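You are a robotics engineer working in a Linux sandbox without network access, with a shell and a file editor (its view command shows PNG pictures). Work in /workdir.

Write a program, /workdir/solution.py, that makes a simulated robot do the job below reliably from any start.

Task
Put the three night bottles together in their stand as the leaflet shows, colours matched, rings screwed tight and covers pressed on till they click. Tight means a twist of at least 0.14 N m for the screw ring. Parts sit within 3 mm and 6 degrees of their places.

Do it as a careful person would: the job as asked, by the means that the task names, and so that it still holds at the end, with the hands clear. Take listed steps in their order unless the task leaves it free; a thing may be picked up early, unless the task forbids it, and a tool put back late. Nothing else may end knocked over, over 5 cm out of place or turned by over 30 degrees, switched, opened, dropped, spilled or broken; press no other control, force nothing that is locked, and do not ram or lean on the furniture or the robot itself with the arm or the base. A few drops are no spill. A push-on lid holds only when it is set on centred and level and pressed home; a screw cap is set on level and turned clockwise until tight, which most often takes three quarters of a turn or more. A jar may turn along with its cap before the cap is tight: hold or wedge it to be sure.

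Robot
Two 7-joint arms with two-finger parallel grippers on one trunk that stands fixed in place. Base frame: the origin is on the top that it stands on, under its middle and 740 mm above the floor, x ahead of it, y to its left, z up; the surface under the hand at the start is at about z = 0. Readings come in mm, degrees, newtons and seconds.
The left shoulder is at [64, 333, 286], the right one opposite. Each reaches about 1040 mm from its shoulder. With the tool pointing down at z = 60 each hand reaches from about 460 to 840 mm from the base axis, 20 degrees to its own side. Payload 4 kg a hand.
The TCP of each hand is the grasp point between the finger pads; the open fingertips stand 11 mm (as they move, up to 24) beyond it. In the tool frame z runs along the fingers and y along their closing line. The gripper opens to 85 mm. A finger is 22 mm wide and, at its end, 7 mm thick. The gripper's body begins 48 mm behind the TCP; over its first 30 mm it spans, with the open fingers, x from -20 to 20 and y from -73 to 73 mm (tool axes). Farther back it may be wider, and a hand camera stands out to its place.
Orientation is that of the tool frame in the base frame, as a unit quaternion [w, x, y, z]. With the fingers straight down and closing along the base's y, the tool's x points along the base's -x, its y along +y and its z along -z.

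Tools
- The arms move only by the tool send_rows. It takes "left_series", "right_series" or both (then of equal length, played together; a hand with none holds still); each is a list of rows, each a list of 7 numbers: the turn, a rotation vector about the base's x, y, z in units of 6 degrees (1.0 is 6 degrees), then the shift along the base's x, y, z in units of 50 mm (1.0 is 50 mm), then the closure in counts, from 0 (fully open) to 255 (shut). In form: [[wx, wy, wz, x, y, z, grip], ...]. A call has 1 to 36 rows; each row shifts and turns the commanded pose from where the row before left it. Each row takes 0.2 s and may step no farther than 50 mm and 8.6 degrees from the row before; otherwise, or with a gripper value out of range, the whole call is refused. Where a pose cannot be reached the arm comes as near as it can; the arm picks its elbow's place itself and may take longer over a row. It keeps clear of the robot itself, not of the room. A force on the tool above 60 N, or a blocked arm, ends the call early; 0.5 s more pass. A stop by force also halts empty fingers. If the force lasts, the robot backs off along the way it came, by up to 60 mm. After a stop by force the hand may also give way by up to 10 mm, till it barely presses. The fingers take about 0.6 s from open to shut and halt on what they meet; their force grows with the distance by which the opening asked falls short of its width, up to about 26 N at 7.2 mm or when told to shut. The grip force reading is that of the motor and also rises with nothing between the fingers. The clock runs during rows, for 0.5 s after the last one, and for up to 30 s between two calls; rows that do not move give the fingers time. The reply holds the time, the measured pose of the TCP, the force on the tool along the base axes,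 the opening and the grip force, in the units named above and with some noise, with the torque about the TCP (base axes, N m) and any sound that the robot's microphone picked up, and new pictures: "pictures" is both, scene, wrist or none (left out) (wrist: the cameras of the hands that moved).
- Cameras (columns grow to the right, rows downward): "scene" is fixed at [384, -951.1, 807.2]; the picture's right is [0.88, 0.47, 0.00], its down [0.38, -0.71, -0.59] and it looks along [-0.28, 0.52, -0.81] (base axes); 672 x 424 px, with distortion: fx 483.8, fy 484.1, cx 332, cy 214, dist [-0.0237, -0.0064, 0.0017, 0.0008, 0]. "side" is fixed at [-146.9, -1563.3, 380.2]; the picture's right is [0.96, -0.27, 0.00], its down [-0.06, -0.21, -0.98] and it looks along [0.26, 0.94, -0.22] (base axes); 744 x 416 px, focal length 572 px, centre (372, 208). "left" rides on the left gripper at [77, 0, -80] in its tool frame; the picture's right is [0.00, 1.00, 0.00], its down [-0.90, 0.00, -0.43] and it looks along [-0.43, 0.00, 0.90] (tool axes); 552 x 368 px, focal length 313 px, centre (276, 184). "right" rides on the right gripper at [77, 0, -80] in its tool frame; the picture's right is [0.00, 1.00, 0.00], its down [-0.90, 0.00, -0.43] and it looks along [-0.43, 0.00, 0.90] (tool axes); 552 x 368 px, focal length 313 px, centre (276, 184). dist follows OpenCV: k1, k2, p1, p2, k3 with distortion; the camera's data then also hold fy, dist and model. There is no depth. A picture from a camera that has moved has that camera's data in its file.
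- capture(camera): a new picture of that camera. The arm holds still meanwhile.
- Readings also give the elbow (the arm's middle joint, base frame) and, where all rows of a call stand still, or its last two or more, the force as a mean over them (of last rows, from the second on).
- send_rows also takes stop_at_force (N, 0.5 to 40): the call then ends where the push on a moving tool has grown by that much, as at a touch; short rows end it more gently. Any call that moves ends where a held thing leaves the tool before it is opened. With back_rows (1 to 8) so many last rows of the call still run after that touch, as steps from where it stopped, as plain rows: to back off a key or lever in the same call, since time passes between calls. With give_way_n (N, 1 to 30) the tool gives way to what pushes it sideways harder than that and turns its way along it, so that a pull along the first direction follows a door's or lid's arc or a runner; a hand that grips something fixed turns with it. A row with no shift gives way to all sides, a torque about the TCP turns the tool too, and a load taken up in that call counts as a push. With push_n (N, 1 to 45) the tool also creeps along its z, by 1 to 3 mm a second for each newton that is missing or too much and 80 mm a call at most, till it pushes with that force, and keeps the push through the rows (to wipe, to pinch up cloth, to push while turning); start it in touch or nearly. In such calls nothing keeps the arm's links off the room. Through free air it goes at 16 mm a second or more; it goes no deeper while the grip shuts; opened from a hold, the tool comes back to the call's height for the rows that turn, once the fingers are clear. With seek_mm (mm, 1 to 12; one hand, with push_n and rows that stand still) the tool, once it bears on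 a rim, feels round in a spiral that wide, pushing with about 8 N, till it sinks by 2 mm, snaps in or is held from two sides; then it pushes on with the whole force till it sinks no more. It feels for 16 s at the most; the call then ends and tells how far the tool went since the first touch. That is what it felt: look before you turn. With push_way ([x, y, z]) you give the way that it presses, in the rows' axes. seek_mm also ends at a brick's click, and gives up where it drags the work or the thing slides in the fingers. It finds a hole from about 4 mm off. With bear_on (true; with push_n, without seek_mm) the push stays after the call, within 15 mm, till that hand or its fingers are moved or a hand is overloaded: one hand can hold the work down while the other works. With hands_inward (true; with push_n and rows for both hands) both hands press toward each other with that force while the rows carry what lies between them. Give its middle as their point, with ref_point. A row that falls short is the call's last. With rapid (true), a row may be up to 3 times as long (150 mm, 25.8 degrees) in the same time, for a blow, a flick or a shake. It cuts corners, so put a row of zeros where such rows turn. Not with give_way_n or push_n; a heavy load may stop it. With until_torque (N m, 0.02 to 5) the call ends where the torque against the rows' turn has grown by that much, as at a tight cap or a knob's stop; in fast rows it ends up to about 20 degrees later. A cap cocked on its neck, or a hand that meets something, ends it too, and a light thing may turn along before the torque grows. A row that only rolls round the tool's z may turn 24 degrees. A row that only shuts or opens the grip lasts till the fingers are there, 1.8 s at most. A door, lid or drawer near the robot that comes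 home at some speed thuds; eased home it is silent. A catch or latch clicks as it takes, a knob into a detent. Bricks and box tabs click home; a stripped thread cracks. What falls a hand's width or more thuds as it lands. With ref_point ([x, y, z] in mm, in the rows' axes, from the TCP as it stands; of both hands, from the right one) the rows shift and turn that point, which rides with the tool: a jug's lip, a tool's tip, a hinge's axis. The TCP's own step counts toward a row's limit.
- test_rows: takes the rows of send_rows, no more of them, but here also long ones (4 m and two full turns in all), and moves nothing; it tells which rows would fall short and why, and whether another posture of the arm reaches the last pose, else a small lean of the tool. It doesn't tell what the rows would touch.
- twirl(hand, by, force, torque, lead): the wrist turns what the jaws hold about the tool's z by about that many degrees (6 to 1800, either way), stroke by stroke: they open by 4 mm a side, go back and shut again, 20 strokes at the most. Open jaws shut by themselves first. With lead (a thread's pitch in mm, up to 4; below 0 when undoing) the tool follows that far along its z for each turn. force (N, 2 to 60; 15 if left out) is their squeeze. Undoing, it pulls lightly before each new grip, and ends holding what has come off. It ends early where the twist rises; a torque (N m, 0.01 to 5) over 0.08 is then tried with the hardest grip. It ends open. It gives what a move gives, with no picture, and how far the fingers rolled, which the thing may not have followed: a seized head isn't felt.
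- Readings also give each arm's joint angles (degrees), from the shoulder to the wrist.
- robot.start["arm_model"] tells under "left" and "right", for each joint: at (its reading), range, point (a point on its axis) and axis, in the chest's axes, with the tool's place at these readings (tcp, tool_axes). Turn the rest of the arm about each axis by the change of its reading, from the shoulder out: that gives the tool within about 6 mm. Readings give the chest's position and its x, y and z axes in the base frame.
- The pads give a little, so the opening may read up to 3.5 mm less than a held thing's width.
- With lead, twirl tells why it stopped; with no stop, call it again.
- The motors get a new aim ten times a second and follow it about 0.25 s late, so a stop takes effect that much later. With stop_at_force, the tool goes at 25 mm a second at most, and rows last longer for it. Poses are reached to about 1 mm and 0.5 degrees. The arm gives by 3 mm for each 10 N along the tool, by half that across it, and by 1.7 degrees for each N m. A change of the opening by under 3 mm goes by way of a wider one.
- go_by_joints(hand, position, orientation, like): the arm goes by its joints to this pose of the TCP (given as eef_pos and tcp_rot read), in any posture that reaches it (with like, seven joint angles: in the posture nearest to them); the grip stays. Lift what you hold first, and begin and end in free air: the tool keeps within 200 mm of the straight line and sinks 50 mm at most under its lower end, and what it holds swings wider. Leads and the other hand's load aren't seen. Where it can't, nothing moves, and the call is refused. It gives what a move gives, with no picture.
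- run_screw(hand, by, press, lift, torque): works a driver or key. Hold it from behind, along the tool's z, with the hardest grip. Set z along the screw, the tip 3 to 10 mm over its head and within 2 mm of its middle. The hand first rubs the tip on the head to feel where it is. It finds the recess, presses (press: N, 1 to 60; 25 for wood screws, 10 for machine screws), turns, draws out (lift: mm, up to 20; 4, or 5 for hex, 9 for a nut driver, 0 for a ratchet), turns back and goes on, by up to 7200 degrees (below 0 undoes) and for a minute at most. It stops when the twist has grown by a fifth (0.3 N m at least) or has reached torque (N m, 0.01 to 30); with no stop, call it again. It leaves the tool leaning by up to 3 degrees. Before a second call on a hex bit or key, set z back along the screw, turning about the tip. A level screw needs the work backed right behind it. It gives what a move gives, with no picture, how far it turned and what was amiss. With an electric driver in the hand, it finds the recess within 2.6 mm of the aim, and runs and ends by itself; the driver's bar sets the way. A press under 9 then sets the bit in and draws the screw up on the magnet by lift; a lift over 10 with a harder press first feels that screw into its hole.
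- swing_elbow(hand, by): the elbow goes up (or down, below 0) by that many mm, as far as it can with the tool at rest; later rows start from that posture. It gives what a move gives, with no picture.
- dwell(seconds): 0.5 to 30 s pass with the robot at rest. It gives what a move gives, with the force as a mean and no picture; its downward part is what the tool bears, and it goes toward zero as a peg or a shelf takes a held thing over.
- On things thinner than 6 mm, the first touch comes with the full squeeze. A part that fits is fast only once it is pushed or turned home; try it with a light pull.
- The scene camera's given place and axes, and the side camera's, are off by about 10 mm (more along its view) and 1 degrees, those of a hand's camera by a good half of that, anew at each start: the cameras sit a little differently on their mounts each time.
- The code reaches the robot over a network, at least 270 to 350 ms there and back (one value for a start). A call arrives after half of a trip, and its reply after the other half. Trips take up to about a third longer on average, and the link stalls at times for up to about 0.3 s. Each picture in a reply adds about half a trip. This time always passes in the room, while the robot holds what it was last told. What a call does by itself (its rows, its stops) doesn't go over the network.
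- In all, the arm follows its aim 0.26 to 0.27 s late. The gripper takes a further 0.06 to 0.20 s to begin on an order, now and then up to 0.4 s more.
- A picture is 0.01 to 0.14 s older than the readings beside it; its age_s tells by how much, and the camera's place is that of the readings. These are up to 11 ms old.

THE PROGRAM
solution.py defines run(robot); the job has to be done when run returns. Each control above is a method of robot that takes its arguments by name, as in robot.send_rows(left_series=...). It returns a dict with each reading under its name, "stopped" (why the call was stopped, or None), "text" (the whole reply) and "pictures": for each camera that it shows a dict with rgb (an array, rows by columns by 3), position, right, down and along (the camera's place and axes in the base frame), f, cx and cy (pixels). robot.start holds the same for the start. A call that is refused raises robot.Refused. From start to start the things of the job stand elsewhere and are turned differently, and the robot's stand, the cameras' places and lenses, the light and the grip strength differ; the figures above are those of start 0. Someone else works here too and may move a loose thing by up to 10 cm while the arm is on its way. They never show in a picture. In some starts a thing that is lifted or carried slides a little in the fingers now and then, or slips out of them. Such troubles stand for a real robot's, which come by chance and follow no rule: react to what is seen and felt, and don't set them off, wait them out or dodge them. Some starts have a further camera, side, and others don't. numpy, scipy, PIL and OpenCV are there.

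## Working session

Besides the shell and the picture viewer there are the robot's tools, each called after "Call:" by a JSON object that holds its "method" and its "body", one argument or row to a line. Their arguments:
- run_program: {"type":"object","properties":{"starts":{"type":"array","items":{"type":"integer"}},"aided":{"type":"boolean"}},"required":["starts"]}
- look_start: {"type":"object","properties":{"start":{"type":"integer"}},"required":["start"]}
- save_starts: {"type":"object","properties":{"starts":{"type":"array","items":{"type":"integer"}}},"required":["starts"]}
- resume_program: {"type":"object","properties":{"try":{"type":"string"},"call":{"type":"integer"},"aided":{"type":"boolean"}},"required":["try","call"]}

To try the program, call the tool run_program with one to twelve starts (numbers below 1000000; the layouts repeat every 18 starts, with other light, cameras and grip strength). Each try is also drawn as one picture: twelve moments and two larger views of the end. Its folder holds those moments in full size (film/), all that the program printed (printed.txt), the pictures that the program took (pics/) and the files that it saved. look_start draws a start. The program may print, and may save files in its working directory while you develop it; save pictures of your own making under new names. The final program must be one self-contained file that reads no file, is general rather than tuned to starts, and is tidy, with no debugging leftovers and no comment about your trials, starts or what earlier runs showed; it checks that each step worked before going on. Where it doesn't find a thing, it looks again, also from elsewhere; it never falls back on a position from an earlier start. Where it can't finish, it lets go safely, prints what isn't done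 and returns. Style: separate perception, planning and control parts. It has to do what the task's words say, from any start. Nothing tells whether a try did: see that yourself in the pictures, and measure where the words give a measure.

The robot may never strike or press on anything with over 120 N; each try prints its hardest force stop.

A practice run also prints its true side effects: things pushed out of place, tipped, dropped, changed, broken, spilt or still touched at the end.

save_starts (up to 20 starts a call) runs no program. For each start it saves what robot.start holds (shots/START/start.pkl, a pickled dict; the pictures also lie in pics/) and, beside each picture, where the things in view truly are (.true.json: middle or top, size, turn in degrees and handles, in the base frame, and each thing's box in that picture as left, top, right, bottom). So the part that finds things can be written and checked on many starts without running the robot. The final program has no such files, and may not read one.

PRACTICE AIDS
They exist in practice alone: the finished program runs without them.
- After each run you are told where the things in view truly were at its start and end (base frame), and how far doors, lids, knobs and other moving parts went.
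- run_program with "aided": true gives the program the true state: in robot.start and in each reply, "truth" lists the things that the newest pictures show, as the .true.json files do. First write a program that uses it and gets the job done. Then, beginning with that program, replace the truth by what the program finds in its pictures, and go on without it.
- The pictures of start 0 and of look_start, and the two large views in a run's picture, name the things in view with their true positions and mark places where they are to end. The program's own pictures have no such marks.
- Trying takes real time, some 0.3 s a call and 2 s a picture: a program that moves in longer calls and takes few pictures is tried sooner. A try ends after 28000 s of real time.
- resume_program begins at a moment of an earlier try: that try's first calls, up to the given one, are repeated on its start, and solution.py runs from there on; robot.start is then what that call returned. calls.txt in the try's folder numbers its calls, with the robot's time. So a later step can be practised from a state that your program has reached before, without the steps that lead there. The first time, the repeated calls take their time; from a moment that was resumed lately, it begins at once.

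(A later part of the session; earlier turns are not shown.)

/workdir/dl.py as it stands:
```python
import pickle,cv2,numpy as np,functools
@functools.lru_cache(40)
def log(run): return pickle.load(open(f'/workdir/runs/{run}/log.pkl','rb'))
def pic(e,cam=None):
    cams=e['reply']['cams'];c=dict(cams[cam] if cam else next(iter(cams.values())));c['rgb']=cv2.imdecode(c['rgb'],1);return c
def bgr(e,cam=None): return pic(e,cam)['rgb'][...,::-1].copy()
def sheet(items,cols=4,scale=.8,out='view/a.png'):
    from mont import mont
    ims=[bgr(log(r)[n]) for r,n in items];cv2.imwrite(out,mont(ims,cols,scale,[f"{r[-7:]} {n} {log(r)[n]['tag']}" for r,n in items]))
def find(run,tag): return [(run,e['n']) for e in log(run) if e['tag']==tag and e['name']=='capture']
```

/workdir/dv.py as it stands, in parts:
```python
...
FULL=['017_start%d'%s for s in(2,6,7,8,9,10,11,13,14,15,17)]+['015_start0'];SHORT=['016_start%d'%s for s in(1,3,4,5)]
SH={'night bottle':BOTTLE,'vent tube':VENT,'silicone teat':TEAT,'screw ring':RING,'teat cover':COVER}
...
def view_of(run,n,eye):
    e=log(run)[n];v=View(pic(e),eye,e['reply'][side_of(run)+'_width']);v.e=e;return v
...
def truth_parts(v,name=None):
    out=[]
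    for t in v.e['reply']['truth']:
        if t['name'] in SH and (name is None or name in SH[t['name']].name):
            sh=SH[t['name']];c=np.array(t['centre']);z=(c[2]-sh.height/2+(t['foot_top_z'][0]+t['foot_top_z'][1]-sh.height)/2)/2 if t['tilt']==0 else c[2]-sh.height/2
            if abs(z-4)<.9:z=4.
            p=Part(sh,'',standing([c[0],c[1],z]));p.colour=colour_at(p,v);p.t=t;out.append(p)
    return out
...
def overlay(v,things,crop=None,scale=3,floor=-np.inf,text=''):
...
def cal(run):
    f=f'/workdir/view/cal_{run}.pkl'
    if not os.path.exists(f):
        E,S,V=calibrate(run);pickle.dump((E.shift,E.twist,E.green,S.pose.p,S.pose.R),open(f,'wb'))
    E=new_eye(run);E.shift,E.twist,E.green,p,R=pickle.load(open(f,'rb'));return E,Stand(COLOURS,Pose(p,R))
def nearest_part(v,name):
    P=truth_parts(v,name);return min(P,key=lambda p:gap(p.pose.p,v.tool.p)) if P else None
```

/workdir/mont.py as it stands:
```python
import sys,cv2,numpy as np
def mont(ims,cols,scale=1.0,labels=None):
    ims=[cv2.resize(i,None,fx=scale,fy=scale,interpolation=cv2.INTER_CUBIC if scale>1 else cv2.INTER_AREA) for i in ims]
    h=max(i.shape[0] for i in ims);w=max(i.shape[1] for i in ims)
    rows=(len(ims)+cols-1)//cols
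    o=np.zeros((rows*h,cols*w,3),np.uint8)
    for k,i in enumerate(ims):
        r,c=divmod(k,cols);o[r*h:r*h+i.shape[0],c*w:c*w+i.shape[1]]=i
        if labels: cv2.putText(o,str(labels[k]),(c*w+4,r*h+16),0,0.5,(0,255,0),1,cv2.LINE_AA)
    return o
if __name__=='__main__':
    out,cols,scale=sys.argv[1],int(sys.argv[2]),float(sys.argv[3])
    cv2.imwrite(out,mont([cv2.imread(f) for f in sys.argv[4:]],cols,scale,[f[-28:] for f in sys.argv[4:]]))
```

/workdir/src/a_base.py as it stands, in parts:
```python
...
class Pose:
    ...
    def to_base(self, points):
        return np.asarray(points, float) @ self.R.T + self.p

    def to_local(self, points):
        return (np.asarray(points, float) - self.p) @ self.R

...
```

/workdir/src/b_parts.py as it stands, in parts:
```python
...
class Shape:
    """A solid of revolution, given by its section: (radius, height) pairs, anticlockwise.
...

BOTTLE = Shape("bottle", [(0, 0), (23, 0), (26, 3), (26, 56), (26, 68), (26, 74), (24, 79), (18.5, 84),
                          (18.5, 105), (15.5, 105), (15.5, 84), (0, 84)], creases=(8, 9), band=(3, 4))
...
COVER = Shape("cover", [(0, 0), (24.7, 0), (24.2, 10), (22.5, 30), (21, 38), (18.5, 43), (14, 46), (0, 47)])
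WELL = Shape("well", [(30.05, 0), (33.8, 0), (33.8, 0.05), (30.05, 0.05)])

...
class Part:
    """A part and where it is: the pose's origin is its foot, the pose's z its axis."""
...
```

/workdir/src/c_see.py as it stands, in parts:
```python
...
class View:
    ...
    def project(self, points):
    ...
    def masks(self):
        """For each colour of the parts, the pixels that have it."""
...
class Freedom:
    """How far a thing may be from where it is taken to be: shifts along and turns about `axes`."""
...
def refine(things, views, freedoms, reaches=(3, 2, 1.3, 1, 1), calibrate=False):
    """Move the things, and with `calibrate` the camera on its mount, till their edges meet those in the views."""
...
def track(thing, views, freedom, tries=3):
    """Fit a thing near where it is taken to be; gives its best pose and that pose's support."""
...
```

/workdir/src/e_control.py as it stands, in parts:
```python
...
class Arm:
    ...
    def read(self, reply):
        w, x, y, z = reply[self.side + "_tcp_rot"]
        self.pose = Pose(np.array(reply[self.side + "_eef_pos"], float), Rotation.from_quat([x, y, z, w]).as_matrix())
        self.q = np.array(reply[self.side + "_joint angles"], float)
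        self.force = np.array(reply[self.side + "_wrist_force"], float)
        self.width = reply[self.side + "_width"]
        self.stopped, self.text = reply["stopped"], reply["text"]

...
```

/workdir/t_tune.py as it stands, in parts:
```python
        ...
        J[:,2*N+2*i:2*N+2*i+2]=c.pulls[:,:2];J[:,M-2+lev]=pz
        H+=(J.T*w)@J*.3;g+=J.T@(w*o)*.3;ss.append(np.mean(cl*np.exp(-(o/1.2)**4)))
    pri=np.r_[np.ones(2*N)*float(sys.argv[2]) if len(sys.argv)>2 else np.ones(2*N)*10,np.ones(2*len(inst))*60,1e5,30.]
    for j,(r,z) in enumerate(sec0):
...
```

```bash
cd /workdir && sed -i 's/H+=(J.T\*w)@J\*.3;g+=J.T@(w\*o)\*.3/H+=(J.T*w)@J*1;g+=J.T@(w*o)*1/; s/np.ones(2\*len(inst))\*60/np.ones(2*len(inst))*2/' t_tune.py && (python3 t_tune.py bottle > view/o1.txt & python3 t_tune.py ring > view/o2.txt; wait; tail -n 4 view/o1.txt view/o2.txt;python3 t_tune.py vent > view/o1.txt & python3 t_tune.py teat > view/o2.txt; wait; tail -n 4 view/o1.txt view/o2.txt; python3 t_tune.py cover | tail -n 4)
```

```text
==> view/o1.txt <==
6 sup 0.731 off mean [ 0.12 -0.12] sd [ 0.71  0.81] z [ 0.   -0.09]
7 sup 0.733 off mean [ 0.12 -0.13] sd [ 0.71  0.81] z [ 0.   -0.09]
[(0.0, 0.0), (23.0, -0.0), (25.8, 2.2), (26.0, 58.7), (26.0, 70.2), (25.9, 74.5), (24.0, 78.7), (19.0, 84.0), (19.0, 104.7), (15.9, 104.7), (15.5, 84.0), (0.0, 84.0)]
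[    0.     0.   569.  2231.  1664.   449.   191.   104.  2450.  1959.     0.     0.]

==> view/o2.txt <==
6 sup 0.709 off mean [ 0.13  0.05] sd [ 0.6   0.52] z [ 0.  0.]
7 sup 0.708 off mean [ 0.14  0.05] sd [ 0.6   0.52] z [ 0.  0.]
[(19.9, -0.0), (24.3, 0.0), (24.6, 10.9), (21.5, 11.5), (21.2, 19.5), (20.0, 20.6), (15.0, 20.3), (15.2, 16.8), (20.0, 18.0)]
[ 194.  882.  750.   40.  980.  341.  731.  395.    0.]
==> view/o1.txt <==
6 sup 0.808 off mean [ 0.05 -0.19] sd [ 0.68  0.72] z [ 0.   -0.18]
7 sup 0.81 off mean [ 0.06 -0.18] sd [ 0.69  0.72] z [ 0.   -0.17]
[(0.0, 0.0), (3.8, 0.0), (3.8, 60.0), (14.0, 71.0), (14.0, 74.0), (18.3, 74.8), (19.0, 77.4), (10.7, 77.1), (9.3, 86.8), (3.7, 86.6), (4.0, 78.0), (0.0, 78.0)]
[    0.     0.     0.     0.     0.   325.  2204.    36.   853.   439.     0.     0.]

==> view/o2.txt <==
6 sup 0.813 off mean [ 0.14 -0.02] sd [ 0.59  0.73] z [-0.  0.]
7 sup 0.813 off mean [ 0.14 -0.02] sd [ 0.6   0.74] z [-0.  0.]
[(-0.0, 0.0), (18.0, -0.0), (18.4, 2.2), (14.5, 2.0), (14.2, 13.3), (11.3, 17.1), (5.0, 23.8), (4.6, 26.9), (5.8, 33.2), (4.3, 36.5), (2.3, 37.8), (0.0, 38.0)]
[   0.  455.  754.  106.  624.  203.   64.   76.  254.  187.    7.    0.]
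6 sup 0.58 off mean [ 0.1  0.1] sd [ 0.63  0.72] z [-0.    0.13]
7 sup 0.58 off mean [ 0.1   0.09] sd [ 0.63  0.72] z [-0.    0.13]
[(-0.0, 0.0), (24.3, -0.0), (24.0, 10.1), (22.6, 28.7), (19.8, 37.9), (17.5, 43.7), (14.2, 45.9), (0.0, 47.0)]
[    0.  1672.   546.   763.   495.  1361.   367.     0.]
```

```bash
cd /workdir && python3 - <<'E'
import re
s=open('src/b_parts.py').read()
a=s.index('BOTTLE = Shape');b=s.index('WELL = Shape')
s=s[:a]+'''BOTTLE = Shape("bottle", [(0, 0), (23.5, 0), (26, 2.5), (26, 58.7), (26, 70.2), (26, 74.5), (24, 78.7), (19, 84),
                          (19, 104.8), (15.9, 104.8), (15.9, 84), (0, 84)], creases=(8, 9), band=(3, 4))
VENT = Shape("vent", [(0, 0), (3.75, 0), (3.75, 60), (14, 71), (14, 74.6), (18.7, 74.6), (18.9, 77.3), (9.6, 77.3),
                      (9.3, 86.8), (3.7, 86.8), (3.7, 78), (0, 78)], creases=(8, 9))
TEAT = Shape("teat", [(0, 0), (18.2, 0), (18.3, 2.2), (14.4, 2.2), (14.2, 13.3), (11.3, 17.1), (5, 23.8), (4.6, 26.9),
                      (5.8, 33.2), (4.3, 36.5), (2.3, 37.8), (0, 38)])
RING = Shape("ring", [(20, 0), (24.4, 0), (24.6, 11), (21.3, 11.5), (21.2, 19.5), (20, 20.5), (15, 20.4),
                      (15.2, 17), (20, 17)])
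COVER = Shape("cover", [(0, 0), (24.4, 0), (22.6, 28.7), (20.2, 37.9), (17.5, 43.7), (14.2, 45.9), (0, 47)])
'''+s[b:]
open('src/b_parts.py','w').write(s)
E
rm view/cal_*; cat > t_acc.py <<'E'
from dv import *
for run in FULL[:8]:
    E,S=cal(run);out=[]
    for kind in('bottle','vent','teat','ring','cover'):
        errs=[]
        for _,n in find(run,kind+' above')[:3]:
            v=view_of(run,n,E);p=nearest_part(v,kind);p0=p.pose.p;fl=85 if kind=='vent' else -np.inf
            refine([p],[v],[Freedom((3,3,0),floor=fl)]);errs.append((p.pose.p-p0)[:2]@v.tool.R[:2,:2]/[np.cos(np.radians(25)),1])
        print(run,kind,np.round(errs,1).tolist())
E
python3 t_acc.py
```

```text
017_start2 bottle [[-0.8, 0.1], [-0.8, 0.5], [-0.6, 0.6]]
017_start2 vent [[-0.3, 0.3], [-0.6, -0.0], [-0.4, 1.1]]
017_start2 teat [[0.4, -1.0], [0.3, -0.1], [0.1, 0.8]]
017_start2 ring [[0.6, -0.6], [0.7, 0.3], [0.0, -0.5]]
017_start2 cover [[-0.4, 0.7], [0.3, 0.3], [0.6, -0.5]]
017_start6 bottle [[-0.1, 1.2], [0.7, 1.6], [0.2, 1.1]]
017_start6 vent [[0.2, 1.6], [-0.1, 1.3], [-0.1, 1.9]]
017_start6 teat [[0.1, 0.3], [0.2, 0.3], [0.6, 0.3]]
017_start6 ring [[-0.3, -0.0], [-0.5, -0.0], [-0.1, -0.1]]
017_start6 cover [[1.0, -0.2], [0.5, -0.3], [0.4, 0.7]]
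017_start7 bottle [[-0.6, 0.5], [-0.7, 0.5], [-0.8, 0.2]]
017_start7 vent [[0.1, 1.1], [0.1, 0.7], [-0.4, 1.1]]
017_start7 teat [[0.6, 1.3], [-0.2, 0.9], [0.3, 1.0]]
017_start7 ring [[0.0, -0.1], [1.4, -0.1], [1.6, -0.0]]
017_start7 cover [[0.6, 1.2]]
017_start8 bottle [[0.8, 0.3], [1.0, 0.6], [1.0, 1.0]]
017_start8 vent [[0.7, 0.3], [0.2, 0.4], [0.8, 0.8]]
017_start8 teat [[0.1, -0.8], [0.3, -1.2], [-0.1, -0.8]]
017_start8 ring [[-0.7, -1.3], [-0.3, -1.3], [-0.4, -0.8]]
017_start8 cover [[0.1, -1.3], [0.0, -0.7], [0.6, -1.3]]
017_start9 bottle [[-1.3, 0.9], [-1.1, 0.7], [-1.6, 1.1]]
017_start9 vent [[-1.3, 0.5], [-0.6, 0.1], [-0.7, 0.6]]
017_start9 teat [[-1.1, -0.4], [-0.3, -0.6], [-0.3, -0.9]]
017_start9 ring [[-0.8, -0.5], [-0.4, -0.2], [-0.7, -0.0]]
017_start9 cover [[-0.4, -0.6], [-0.8, -0.7], [-0.2, -0.2]]
017_start10 bottle [[-0.9, 1.0], [-0.7, 1.0], [-0.3, 0.4]]
017_start10 vent [[-0.6, 0.9], [0.0, 0.2], [-0.6, 0.2]]
017_start10 teat [[0.6, -1.0], [0.1, -0.9], [0.1, -0.5]]
017_start10 ring [[0.2, -0.6], [0.3, -1.2], [-0.3, -1.3]]
017_start10 cover [[0.7, -0.5], [0.7, -0.7], [0.9, -0.1]]
017_start11 bottle [[0.9, -0.5], [0.7, -1.4], [0.9, -0.9]]
017_start11 vent [[0.1, -1.2], [0.7, -0.6], [0.4, -0.6]]
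017_start11 teat [[-1.1, -0.3], [-1.2, -0.2], [-1.2, -0.7]]
017_start11 ring [[-0.1, 0.3], [0.0, 0.2], [-0.6, 0.0]]
017_start11 cover [[-0.9, -1.0], [-1.2, -0.7], [-1.3, -0.4]]
017_start13 bottle [[-0.5, 1.1], [-0.9, 0.8], [-0.5, 0.7]]
017_start13 vent [[-0.4, 0.6], [-0.3, 1.3], [-0.3, 0.8]]
017_start13 teat [[0.6, -0.6], [0.5, -0.1], [0.3, -0.7]]
017_start13 ring [[0.4, -0.9], [-0.3, -0.4], [0.1, 0.0]]
017_start13 cover []
```

```bash
cd /workdir && cat > t_hand.py <<'E'
from dv import *
import sys
ims=[]
for run in sys.argv[1:]:
    E,S=cal(run)
    for kind in('bottle','vent','teat','ring','cover'):
        for (_,na),(_,ng),(_,nl),(_,nh),(_,nn) in list(zip(*[find(run,kind+' '+t) for t in('above','gripped','lifted','hover','near')]))[:3]:
            v=view_of(run,na,E);p=nearest_part(v,kind);fl=85 if kind=='vent' else -np.inf
            refine([p],[v],[Freedom((3,3,0),floor=fl)])
            g=view_of(run,ng,E);loc=Pose(g.tool.to_local(p.pose.p),g.tool.R.T@p.pose.R);s=f'{run[4:]} {kind} y0={g.tool.to_local(p.middle)[1]:.1f}'
            mid0=g.tool.to_local(p.middle)
            for n in(nl,nh,nn):
                h=view_of(run,n,E);q=Part(p.shape,p.colour,Pose(h.tool.to_base(loc.p),h.tool.R@loc.R))
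                t0=time.time();q.pose,sc=track(q,[h],Freedom((6,1.5,6),(1,8,1),h.tool.R));dt=time.time()-t0
                T=[t for t in h.e['reply']['truth'] if SH.get(t['name']) is p.shape];T=min(T,key=lambda t:np.linalg.norm(t['centre']-q.middle)) if T else None
                s+=f' | d={np.round(h.tool.to_local(q.middle)-mid0,1)} tilt {q.tilt:.1f}/{T and T["tilt"]} e={np.round((q.middle-T["centre"])@h.tool.R,1) if T else 0} {sc:.2f}'
                if n==nn and len(ims)<15:ims.append(cv2.resize(overlay(h,[q],260,2),(400,400)))
            print(s)
cv2.imwrite('view/a.png',mont(ims,5,1));print(dt)
E
python3 t_hand.py 017_start9 017_start10 
```

```text
start9 bottle y0=-0.5 | d=[-0.2  0.3 -0.5] tilt 0.2/0 e=[-0.6  0.1  0.2] 0.84 | d=[-0.1  0.4 -0.5] tilt 0.1/0 e=[-0.2  1.2 -0.3] 0.85 | d=[-0.1  0.4 -0.5] tilt 0.3/0 e=[-0.4  0.9 -0.2] 0.83
start9 bottle y0=0.8 | d=[-0.1 -0.9 -0.5] tilt 0.3/0 e=[-0.8  0.7  0. ] 0.84 | d=[-0.  -0.9 -0.6] tilt 0.5/0 e=[-0.   0.4 -0.1] 0.83 | d=[-0.2 -0.9 -0.4] tilt 0.4/0 e=[ 0.5  0.8  0.2] 0.83
start9 bottle y0=0.4 | d=[-0.  -0.5 -0.6] tilt 0.1/0 e=[-1.4  0.9 -0.1] 0.84 | d=[ 0.1 -0.4 -0.7] tilt 0.4/0 e=[ 0.2  0.4 -0. ] 0.85 | d=[ 0.  -0.4 -0.6] tilt 0.3/0 e=[-0.2 -0.3 -0.5] 0.85
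start9 vent y0=-0.2 | d=[-0.3  0.   0.6] tilt 0.3/0 e=[-1.3  1.   0.8] 0.53 | d=[-0.1 -0.   0.3] tilt 0.2/0 e=[-0.6  0.8  0.1] 0.61 | d=[-5.4 -0.   3.7] tilt 7.7/0 e=[-6.5  0.6  3.9] 0.39
start9 vent y0=-0.7 | d=[-0.4  0.5  0.6] tilt 0.2/0 e=[-0.9  0.8  1.1] 0.54 | d=[-0.1  0.5 -0. ] tilt 0.2/0 e=[-0.4  0.8 -0.1] 0.58 | d=[ 1.1  0.5 -1.1] tilt 1.4/0 e=[ 1.4  0.5 -0.9] 0.34
start9 vent y0=0.3 | d=[ 0.1 -0.4 -0.1] tilt 0.4/0 e=[-1.3  0.9  1. ] 0.55 | d=[ 0.4 -0.5 -0.6] tilt 0.4/0 e=[-0.5  0.3 -0.3] 0.57 | d=[-4.1 -0.6  2.7] tilt 6.5/0 e=[-4.9 -0.1  3.6] 0.43
start9 teat y0=-0.4 | d=[-0.2  0.4  0.2] tilt 1.1/1 e=[-1.3 -0.4  1.2] 0.76 | d=[-3.7  0.5  3.9] tilt 6.2/0 e=[-4.2  1.6  4.3] 0.72 | d=[-0.   0.3  0. ] tilt 2.0/0 e=[-0.4  0.6  0.9] 0.78
start9 teat y0=-0.7 | d=[-0.8  0.8  0.7] tilt 1.5/0 e=[-1.   0.4  0.8] 0.83 | d=[-0.4  0.7  0.3] tilt 1.6/0 e=[-0.3  1.  -0.3] 0.73 | d=[-0.5  0.8  0.6] tilt 2.5/0 e=[-0.6  0.6  0.2] 0.83
start9 teat y0=-0.9 | d=[-1.   0.9  0.7] tilt 1.5/0 e=[-0.9 -0.1  0.1] 0.84 | d=[-0.9  0.9  0.6] tilt 1.8/0 e=[-0.5 -0.4  0.5] 0.77 | d=[-0.9  0.9  0.7] tilt 1.6/0 e=[ 0.1  0.5  0.3] 0.83
start9 ring y0=-0.7 | d=[-0.5  0.9  0.1] tilt 0.4/0 e=[-0.7  0.3 -0.2] 0.62 | d=[-0.6  0.7  0.3] tilt 0.3/0 e=[-0.7  0.7  0.1] 0.69 | d=[-0.3  0.7 -0.2] tilt 0.4/0 e=[-0.3  1.   0. ] 0.69
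start9 ring y0=0.2 | d=[-0.2 -0.2 -0.3] tilt 0.4/0 e=[-0.1 -0.1  0.3] 0.54 | d=[-0.2 -0.3 -0.4] tilt 0.2/0 e=[ 0.   0.4 -0.9] 0.61 | d=[-0.1 -0.2 -0.4] tilt 0.1/0 e=[ 0.1  1.5 -0.4] 0.58
start9 ring y0=0.6 | d=[-0.3 -0.5 -0.2] tilt 0.4/0 e=[-0.9 -0.5  0.6] 0.65 | d=[-0.2 -0.7 -0.4] tilt 0.4/0 e=[-0.1  0.3 -0.6] 0.73 | d=[-0.2 -0.7 -0.5] tilt 0.4/0 e=[ 0.   0.9 -1.1] 0.73
start9 cover y0=0.3 | d=[ 0.  -0.3 -0.6] tilt 0.4/0 e=[-0.2  0.2 -0.5] 0.59 | d=[-0.1 -0.3 -0.5] tilt 0.5/0 e=[-0.4  0.7 -0.3] 0.68 | d=[-0.  -0.3 -0.6] tilt 0.3/0 e=[-0.4  0.5 -0.9] 0.59
start9 cover y0=-0.8 | d=[ 0.9  0.8 -1.5] tilt 0.2/1 e=[ 0.5 -0.  -1. ] 0.60 | d=[ 0.9  0.9 -1.5] tilt 0.2/1 e=[ 0.2  0.4 -1. ] 0.66 | d=[ 0.9  0.8 -1.5] tilt 0.3/1 e=[ 0.5  0.5 -0.7] 0.60
start9 cover y0=0.0 | d=[-0.5 -0.1 -0.4] tilt 0.2/0 e=[-0.2 -0.3 -1. ] 0.57 | d=[-0.3  0.  -0.5] tilt 0.3/0 e=[-0.   0.3 -0.8] 0.74 | d=[-0.3  0.  -0.5] tilt 0.2/0 e=[-0.1  0.2 -0.4] 0.67
start10 bottle y0=-1.9 | d=[-0.   0.8  0.1] tilt 0.1/0 e=[ 0.   0.8  0.2] 0.84 | d=[ 0.1  0.8  0. ] tilt 0.5/0 e=[-0.3  0.2 -0.1] 0.86 | d=[ 0.   0.8  0.1] tilt 0.4/0 e=[ 0.1  0.8  0.4] 0.85
start10 bottle y0=0.6 | d=[ 0.  -1.5  0. ] tilt 0.2/0 e=[-0.2  0.8 -0.1] 0.82 | d=[ 0.1 -1.4 -0.1] tilt 0.3/0 e=[ 0.2  0.7  0.4] 0.82 | d=[ 0.1 -1.5 -0. ] tilt 0.2/0 e=[ 0.3 -0.1  0. ] 0.80
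start10 bottle y0=-0.9 | d=[ 0.1  0.4 -0.2] tilt 0.7/1 e=[-0.4  0.6  0.7] 0.83 | d=[ 0.3  0.4 -0.3] tilt 0.8/1 e=[ 0.5 -0.2  0.1] 0.85 | d=[ 0.2  0.4 -0.2] tilt 0.8/1 e=[ 0.4  0.2 -0.6] 0.85
start10 vent y0=-0.8 | d=[-0.3 -0.2  0.8] tilt 0.2/0 e=[-0.4  1.   1.2] 0.60 | d=[-0.  -0.3  0.3] tilt 0.3/0 e=[-0.5  0.3  0.8] 0.63 | d=[-5.3 -0.3  3.7] tilt 7.9/0 e=[-5.8  0.   4.2] 0.42
start10 vent y0=-1.1 | d=[-0.7  0.1  1.4] tilt 0.3/0 e=[-1.6  0.9  0.8] 0.59 | d=[-0.3  0.   0.8] tilt 0.0/0 e=[ 0.3 -0.1 -0.2] 0.62 | d=[ 0.4  0.   0.4] tilt 1.0/0 e=[ 0.6  0.1 -0. ] 0.42
start10 vent y0=-0.7 | d=[-0.  -0.2  0.7] tilt 0.2/0 e=[-0.4  0.3  0.7] 0.56 | d=[ 0.2 -0.3  0.5] tilt 0.2/0 e=[ 0.7  0.3  0.5] 0.60 | d=[ 1.  -0.3 -0.3] tilt 0.7/0 e=[ 1.2  0.4 -0.4] 0.44
start10 teat y0=-0.2 | d=[-0.7 -1.  -0.4] tilt 1.2/1 e=[ 0.  -0.3  0.7] 0.80 | d=[-0.8 -1.  -0.2] tilt 3.4/1 e=[-0.2  0.7  0.7] 0.69 | d=[-0.6 -1.  -0.5] tilt 2.1/1 e=[-0.4  0.1  0.9] 0.78
start10 teat y0=-0.7 | d=[-0.1 -0.4  0.4] tilt 0.7/0 e=[ 0.1 -1.3  0. ] 0.82 | d=[-0.2 -0.4  0.5] tilt 1.5/0 e=[ 0.2  0.8  0.7] 0.76 | d=[-0.4 -0.3  1.1] tilt 1.2/0 e=[-0.9  0.4  1.1] 0.76
start10 teat y0=-0.9 | d=[ 0.  -0.1 -0.2] tilt 2.6/1 e=[-0.1 -1.2  0.9] 0.75 | d=[-3.3  0.   2.8] tilt 4.8/1 e=[-3.1 -0.1  3.6] 0.73 | d=[ 0.2 -0.1 -0.5] tilt 1.0/1 e=[ 0.1  0.4 -0.3] 0.76
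start10 ring y0=-0.8 | d=[ 0.5 -0.3 -0.6] tilt 0.1/0 e=[-0.3 -0.5 -0.5] 0.64 | d=[ 0.3 -0.4 -0.4] tilt 0.2/0 e=[-0.6  0.3  0.2] 0.69 | d=[ 0.6 -0.4 -0.6] tilt 0.3/0 e=[-0.8  0.7  0. ] 0.67
start10 ring y0=-0.9 | d=[-0.3 -0.1 -0.1] tilt 0.1/0 e=[-0.3 -1.  -0.6] 0.60 | d=[-0.1 -0.1 -0.4] tilt 0.3/0 e=[ 0.   0.4  0.3] 0.66 | d=[-0.  -0.2 -0.4] tilt 0.2/0 e=[ 0.5  0.9 -0.1] 0.60
start10 ring y0=-0.9 | d=[ 0.4 -0.2 -0.5] tilt 0.5/0 e=[-0.  -0.3 -0.7] 0.67 | d=[ 0.6 -0.3 -0.8] tilt 0.4/0 e=[ 0.6  0.2  0. ] 0.75 | d=[ 0.6 -0.3 -0.8] tilt 0.5/0 e=[ 0.2  0.7 -0.6] 0.73
start10 cover y0=-1.5 | d=[ 0.5  0.3 -1.2] tilt 1.1/0 e=[ 1.  -0.4 -1.4] 0.61 | d=[ 0.4  0.4 -1. ] tilt 0.9/1 e=[ 0.2  0.6 -0.7] 0.66 | d=[ 0.5  0.4 -1.1] tilt 1.3/1 e=[-0.1  0.5 -0.6] 0.56
start10 cover y0=-0.8 | d=[-0.  -0.3 -0.9] tilt 0.7/0 e=[ 0.6 -0.9 -1.2] 0.53 | d=[-0.  -0.4 -0.8] tilt 1.0/0 e=[ 0.3 -0.3 -0.8] 0.66 | d=[-0.  -0.4 -0.9] tilt 0.7/0 e=[ 0.7 -0.  -1. ] 0.63
start10 cover y0=-1.1 | d=[ 0.4  0.1 -1. ] tilt 0.9/0 e=[ 0.6 -0.3 -1. ] 0.64 | d=[ 0.4  0.  -1. ] tilt 1.5/0 e=[ 0.8 -0.3 -1.2] 0.71 | d=[ 0.5  0.1 -1. ] tilt 1.3/0 e=[ 1.  -0.2 -0.9] 0.65
0.23388004302978516
```

View /workdir/view/a.png

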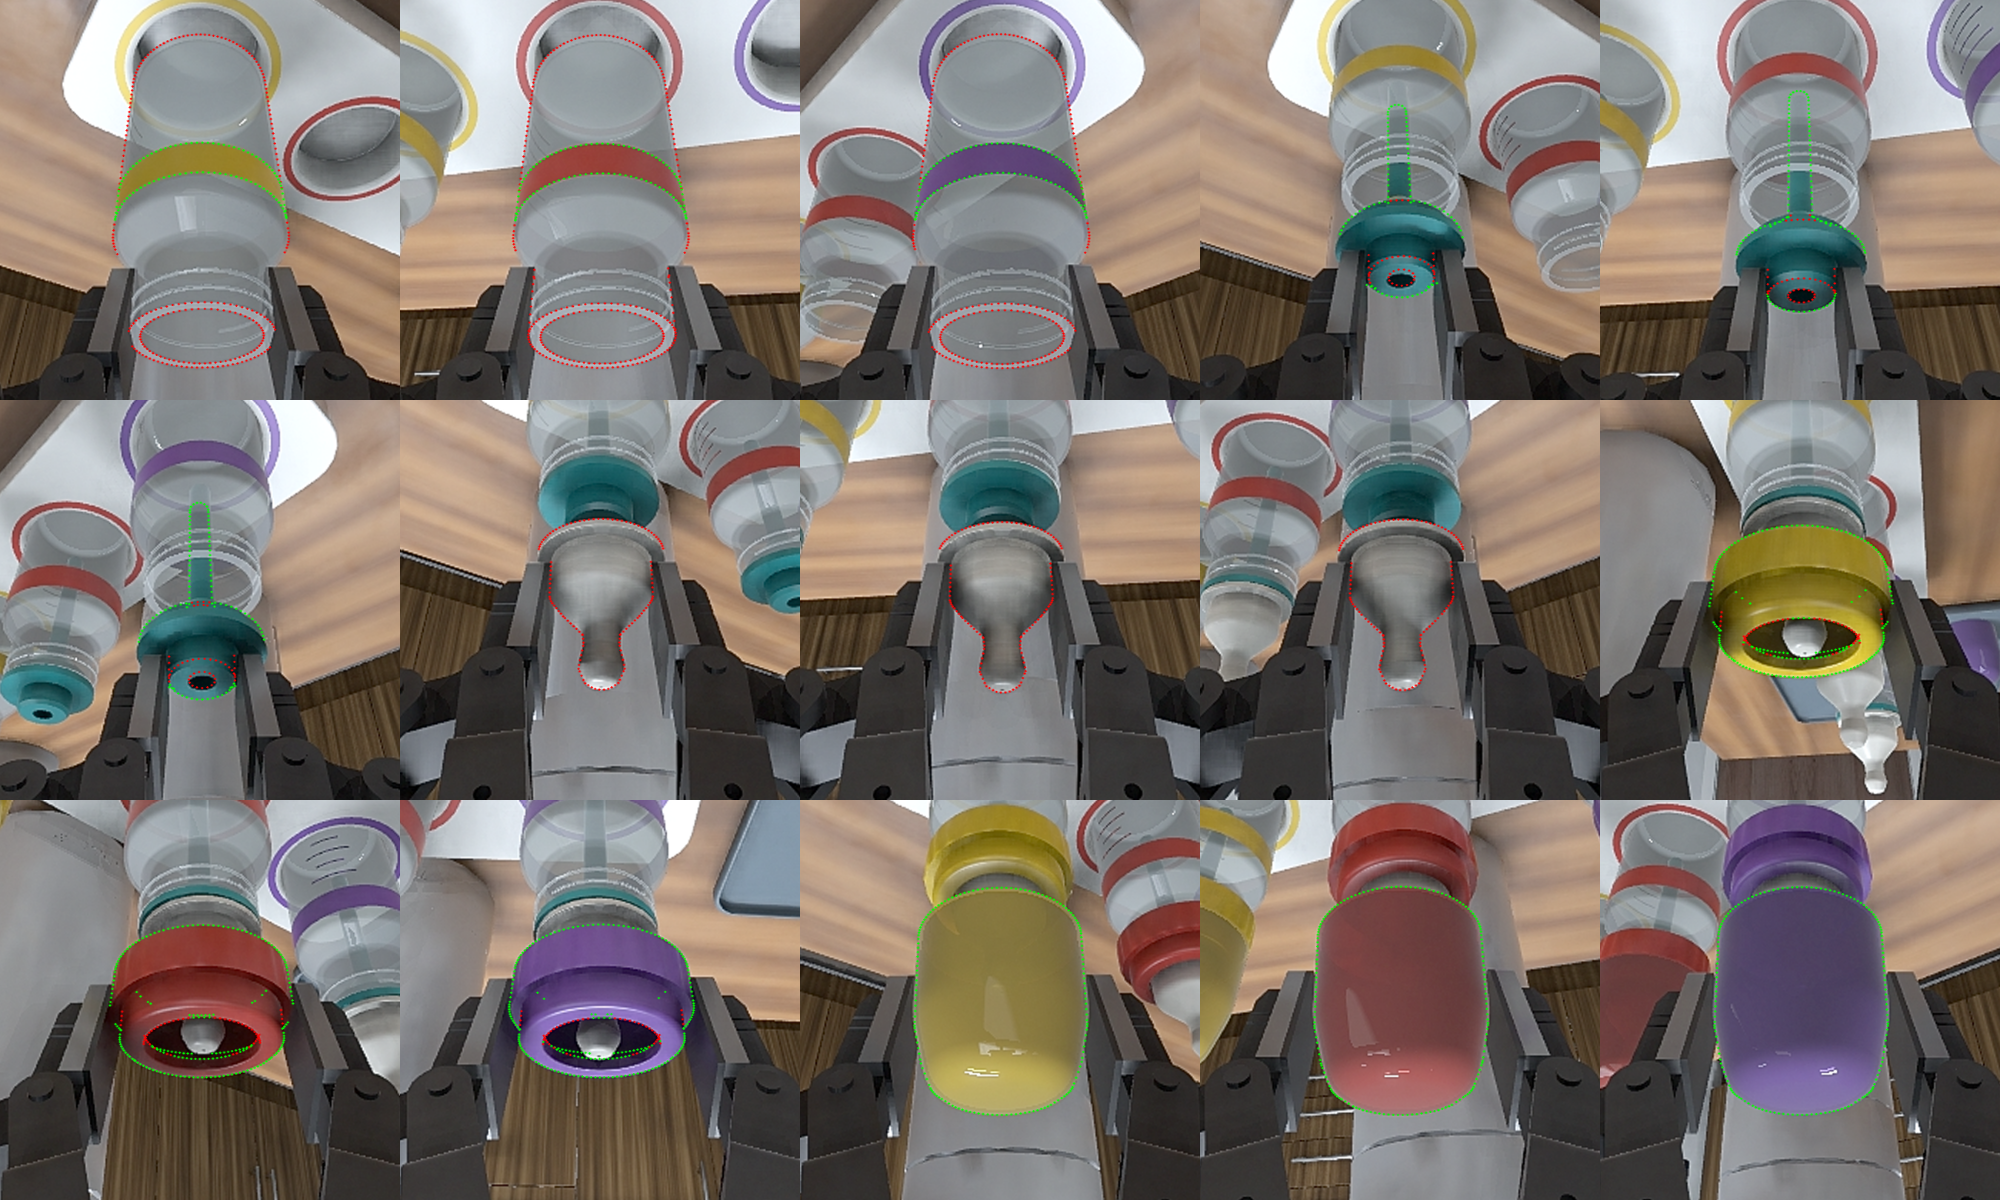

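```bash
cd /workdir && python3 - <<'E'
from dl import *
from mont import mont
ims=[];lab=[]
for r in('017_start9','017_start7','017_start14'):
    ims.append(cv2.resize(bgr(log(r)[0],'scene'),(552,368)));lab.append(r)
    for _,n in find(r,'survey'): ims.append(bgr(log(r)[n]));lab.append(str(n))
cv2.imwrite('view/a.png',mont(ims,4,.9,lab))
E
```

```text
(no output)
```

View /workdir/view/a.png

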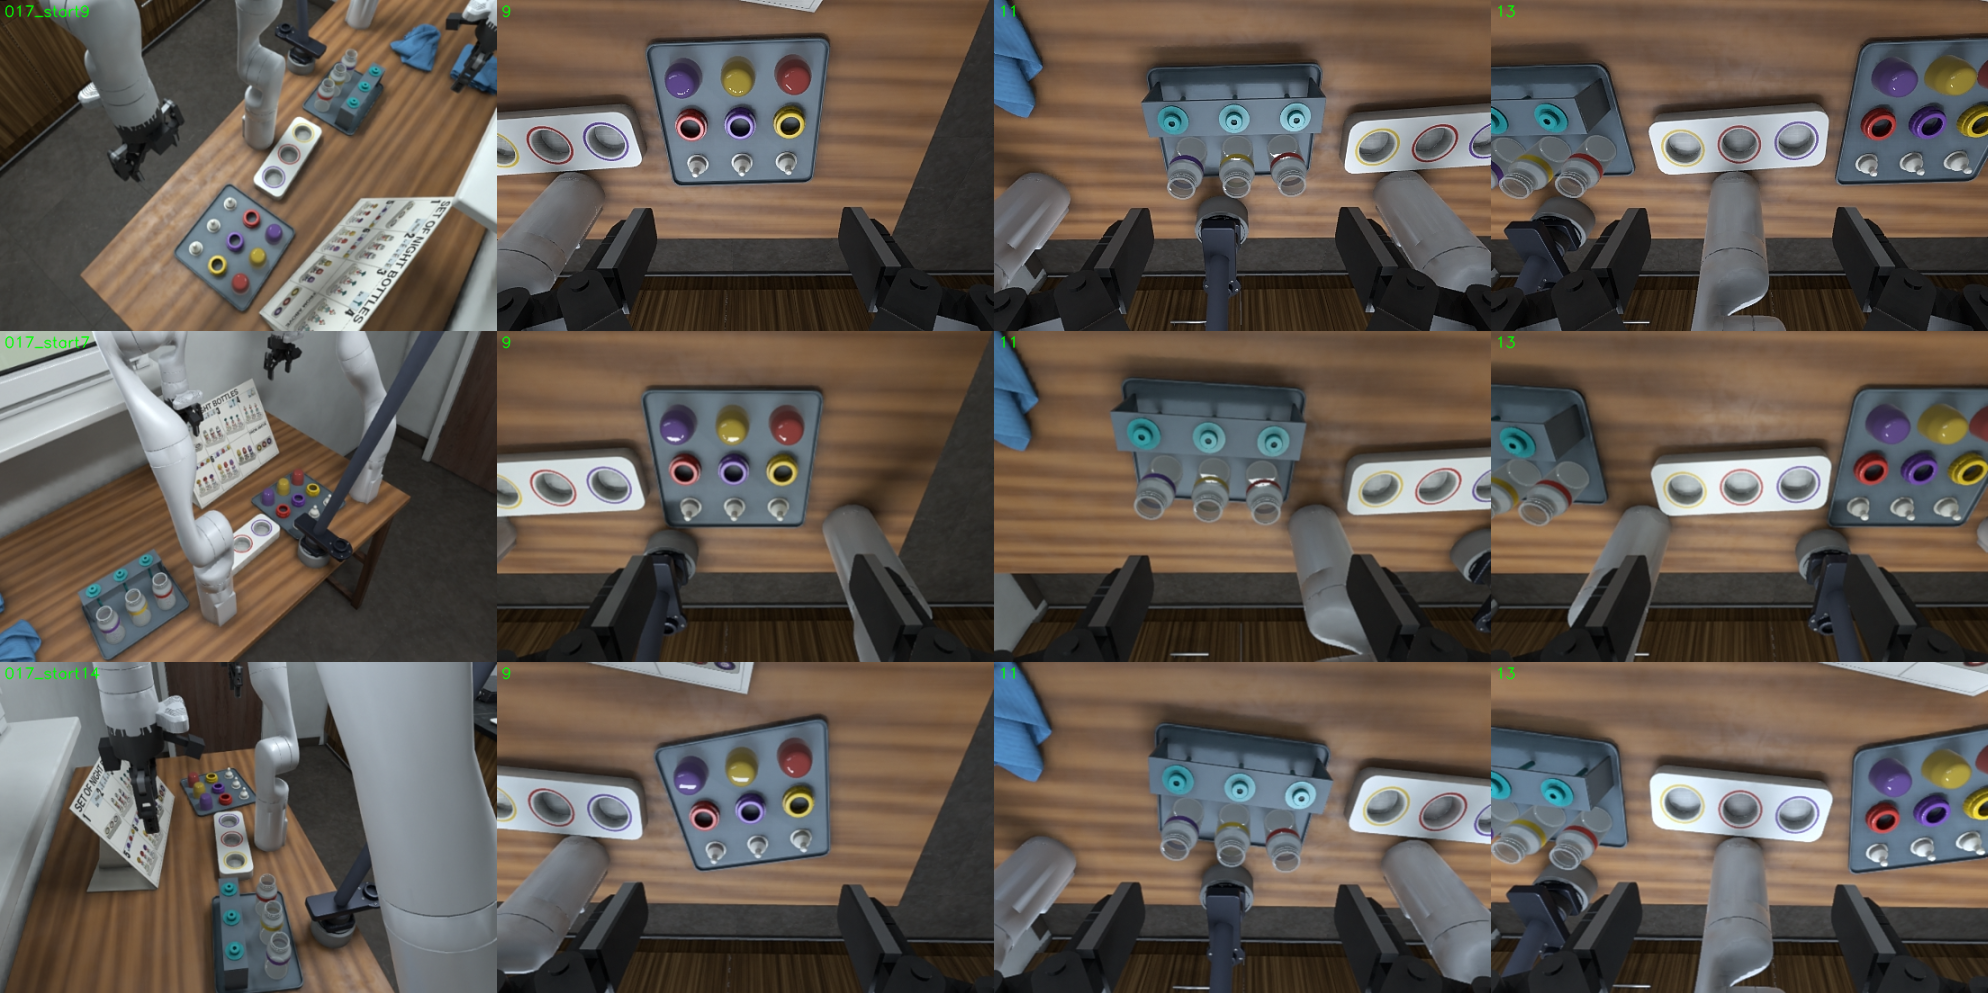

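```bash
cd /workdir && cat > t_mask.py <<'E'
from dv import *
COL={'yellow':(0,255,255),'teal':(255,255,0),'red':(0,0,255),'purple':(255,0,160),'white':(255,255,255)}
def mk(v):
    im=(bgr(v.e)*.25).astype(np.uint8)
    for k,c in COL.items():im[v.masks[k]]=c
    return im
if __name__=='__main__':
    ims=[]
    for run in FULL+SHORT:
        E,S=cal(run);v=view_of(run,find(run,'survey')[0][1],E);ims.append(mk(v)[:260,:420])
    cv2.imwrite('view/a.png',mont(ims,4,1))
E
python3 t_mask.py
```

```text
(no output)
```

View /workdir/view/a.png

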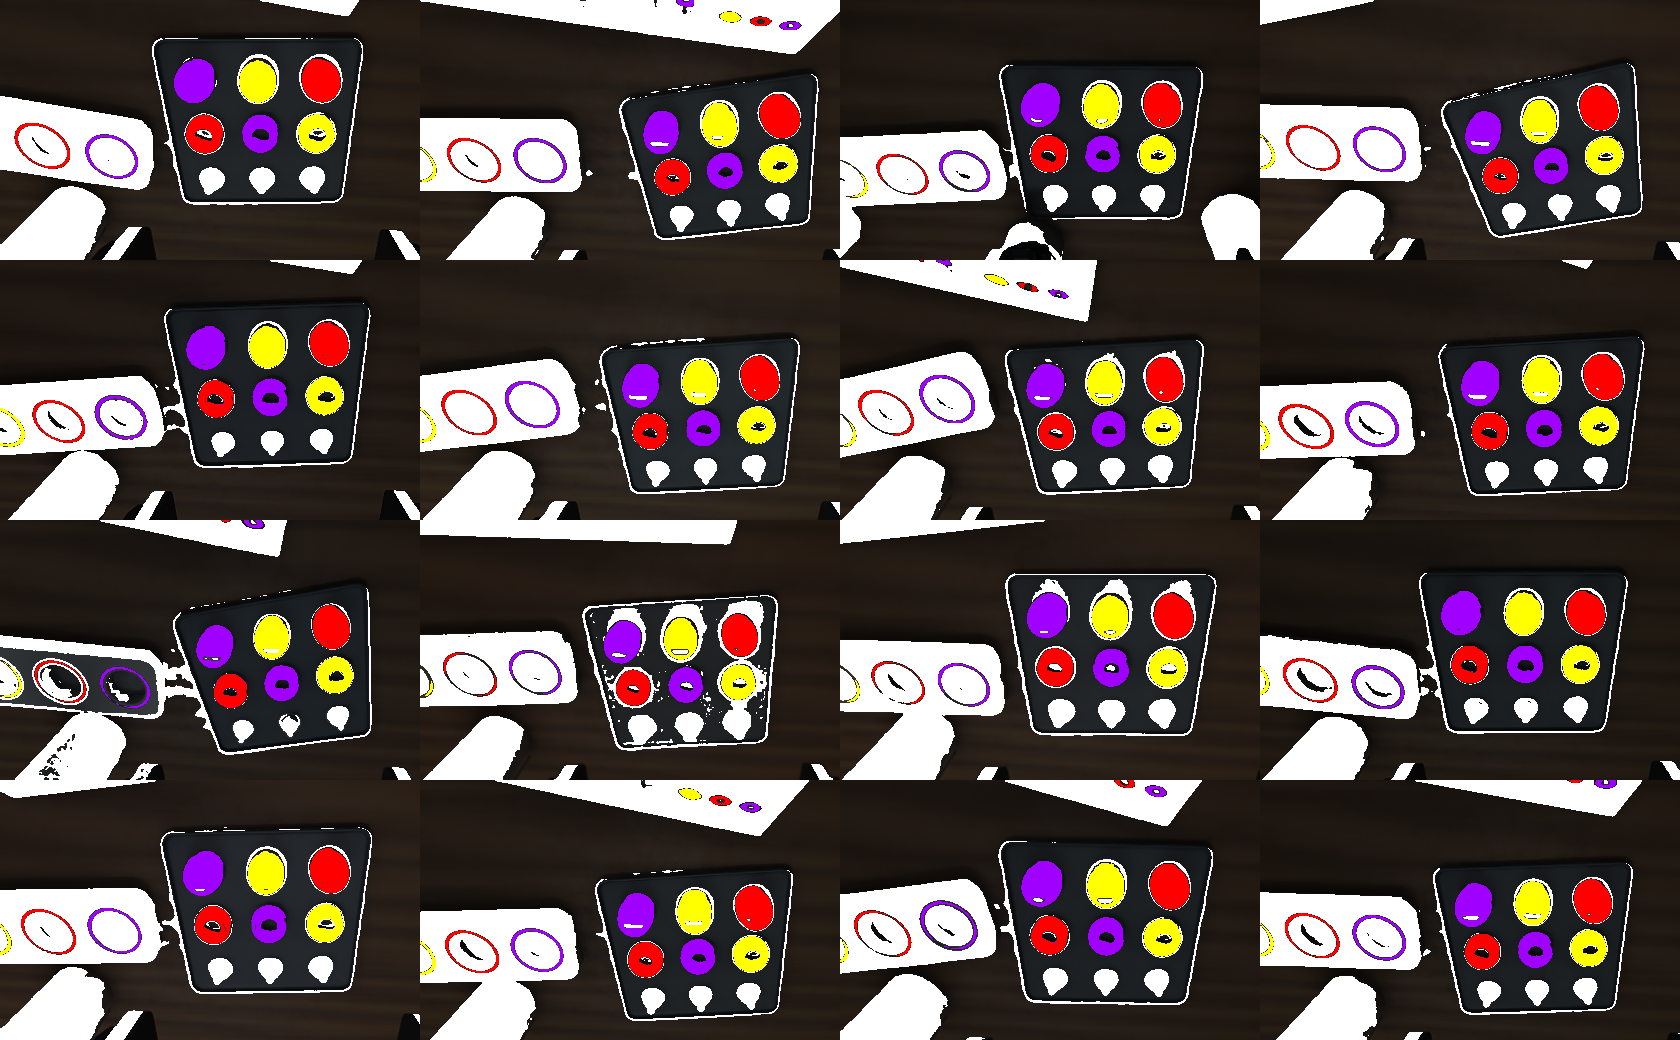

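```bash
cd /workdir && cat > t_w.py <<'E'
from dv import *
def at(v,P):
    u=np.clip(np.rint(v.project(P)).astype(int),0,v.size-1);c=v.rgb[u[:,1],u[:,0]];t=c.sum(1)+25;return (c[:,0]-c[:,2])/t,t
rng=np.random.default_rng(0)
for run in FULL+SHORT:
    E,S=cal(run);v=view_of(run,find(run,'survey')[2][1],E)
    w0,t0=at(v,S.pose.to_base([[x,y,0] for x in np.arange(-120,121,8) for y in(-41,41)]));w0=np.median(w0);t0=np.median(t0)
    ww,tw=at(v,S.pose.to_base([[x,y,-32] for x in np.arange(-120,121,8) for y in(70,80,100,120)]))
    v=view_of(run,find(run,'survey')[0][1],E);T=truth_parts(v,'teat')
    wt,tt=at(v,np.vstack([p.pose.to_base(rng.uniform([-9,-9,0],[9,9,15],(100,3))) for p in T]))
    wy,ty=at(v,np.vstack([p.pose.to_base([[28*np.cos(a),28*np.sin(a),0] for a in np.arange(-1.7,1.7,.1)]) for p in T]))
    q=lambda a:np.percentile(a,[5,50,95])
    print(run[4:],f'{w0:.3f} {t0:.0f} teat',q(wt-w0)*100,q(tt/t0),'tray',q(wy-w0)*100,q(ty/t0),'wood',q(ww-w0)*100)
E
python3 t_w.py
```

```text
start2 -0.010 726 teat [ 1.13  1.57  2.99] [ 0.48  0.67  0.95] tray [-4.88 -4.64 -4.06] [ 0.6   0.63  0.65] wood [ 13.15  15.89  18.5 ]
start6 -0.018 681 teat [ 1.25  1.94  3.31] [ 0.5   0.74  1.02] tray [-5.47 -5.21 -4.43] [ 0.64  0.66  0.68] wood [ 13.4   15.98  18.42]
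start7 -0.015 735 teat [ 1.07  1.78  3.66] [ 0.42  0.57  0.75] tray [-5.27 -4.94 -4.12] [ 0.46  0.51  0.53] wood [ 11.02  13.66  18.13]
start8 -0.013 751 teat [ 1.18  1.88  3.28] [ 0.49  0.66  0.88] tray [-5.51 -5.25 -4.71] [ 0.58  0.62  0.64] wood [ 12.39  15.95  18.48]
start9 -0.026 651 teat [ 1.4   2.24  3.22] [ 0.48  0.66  0.92] tray [-5.   -4.71 -4.08] [ 0.61  0.64  0.66] wood [ 12.03  15.    18.36]
start10 -0.024 735 teat [ 0.72  1.55  2.94] [ 0.52  0.75  1.03] tray [-5.17 -4.87 -4.54] [ 0.65  0.68  0.7 ] wood [ 13.06  15.46  18.47]
start11 -0.010 650 teat [ 1.1   1.72  3.76] [ 0.45  0.74  0.97] tray [-4.69 -4.4  -4.06] [ 0.63  0.67  0.69] wood [ 12.56  16.31  18.76]
start13 -0.015 671 teat [ 1.24  2.1   3.11] [ 0.43  0.65  0.9 ] tray [-5.32 -5.08 -4.75] [ 0.56  0.6   0.62] wood [ 11.96  15.28  18.23]
start14 -0.041 732 teat [ 1.    1.87  3.28] [ 0.42  0.59  0.84] tray [-4.96 -4.78 -4.31] [ 0.54  0.56  0.58] wood [ 12.19  15.35  18.64]
start15 0.010 731 teat [ 1.36  2.09  3.43] [ 0.41  0.63  0.82] tray [-5.08 -4.82 -4.2 ] [ 0.56  0.59  0.61] wood [ 12.74  15.95  18.71]
start17 0.001 707 teat [ 1.17  1.99  2.68] [ 0.53  0.7   0.92] tray [-5.12 -4.79 -4.35] [ 0.62  0.65  0.67] wood [ 12.77  15.28  18.26]
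start0 -0.022 632 teat [ 1.37  2.04  3.08] [ 0.44  0.62  0.86] tray [-4.66 -4.41 -4.04] [ 0.58  0.6   0.62] wood [ 12.67  15.4   18.29]
start1 -0.010 778 teat [ 0.2   0.67  1.68] [ 0.44  0.68  0.95] tray [-5.72 -5.49 -4.91] [ 0.64  0.66  0.68] wood [ 12.16  14.67  18.02]
start3 -0.016 741 teat [ 1.05  1.5   2.52] [ 0.39  0.64  0.87] tray [-5.24 -4.99 -4.53] [ 0.55  0.58  0.6 ] wood [ 12.66  14.86  18.21]
start4 -0.025 611 teat [ 1.23  2.06  3.99] [ 0.51  0.71  0.97] tray [-4.92 -4.59 -4.24] [ 0.62  0.67  0.68] wood [ 13.32  15.88  19.18]
start5 -0.019 611 teat [ 1.29  1.75  2.75] [ 0.48  0.69  0.93] tray [-5.17 -4.94 -4.58] [ 0.6   0.64  0.66] wood [ 13.35  16.05  18.84]
```

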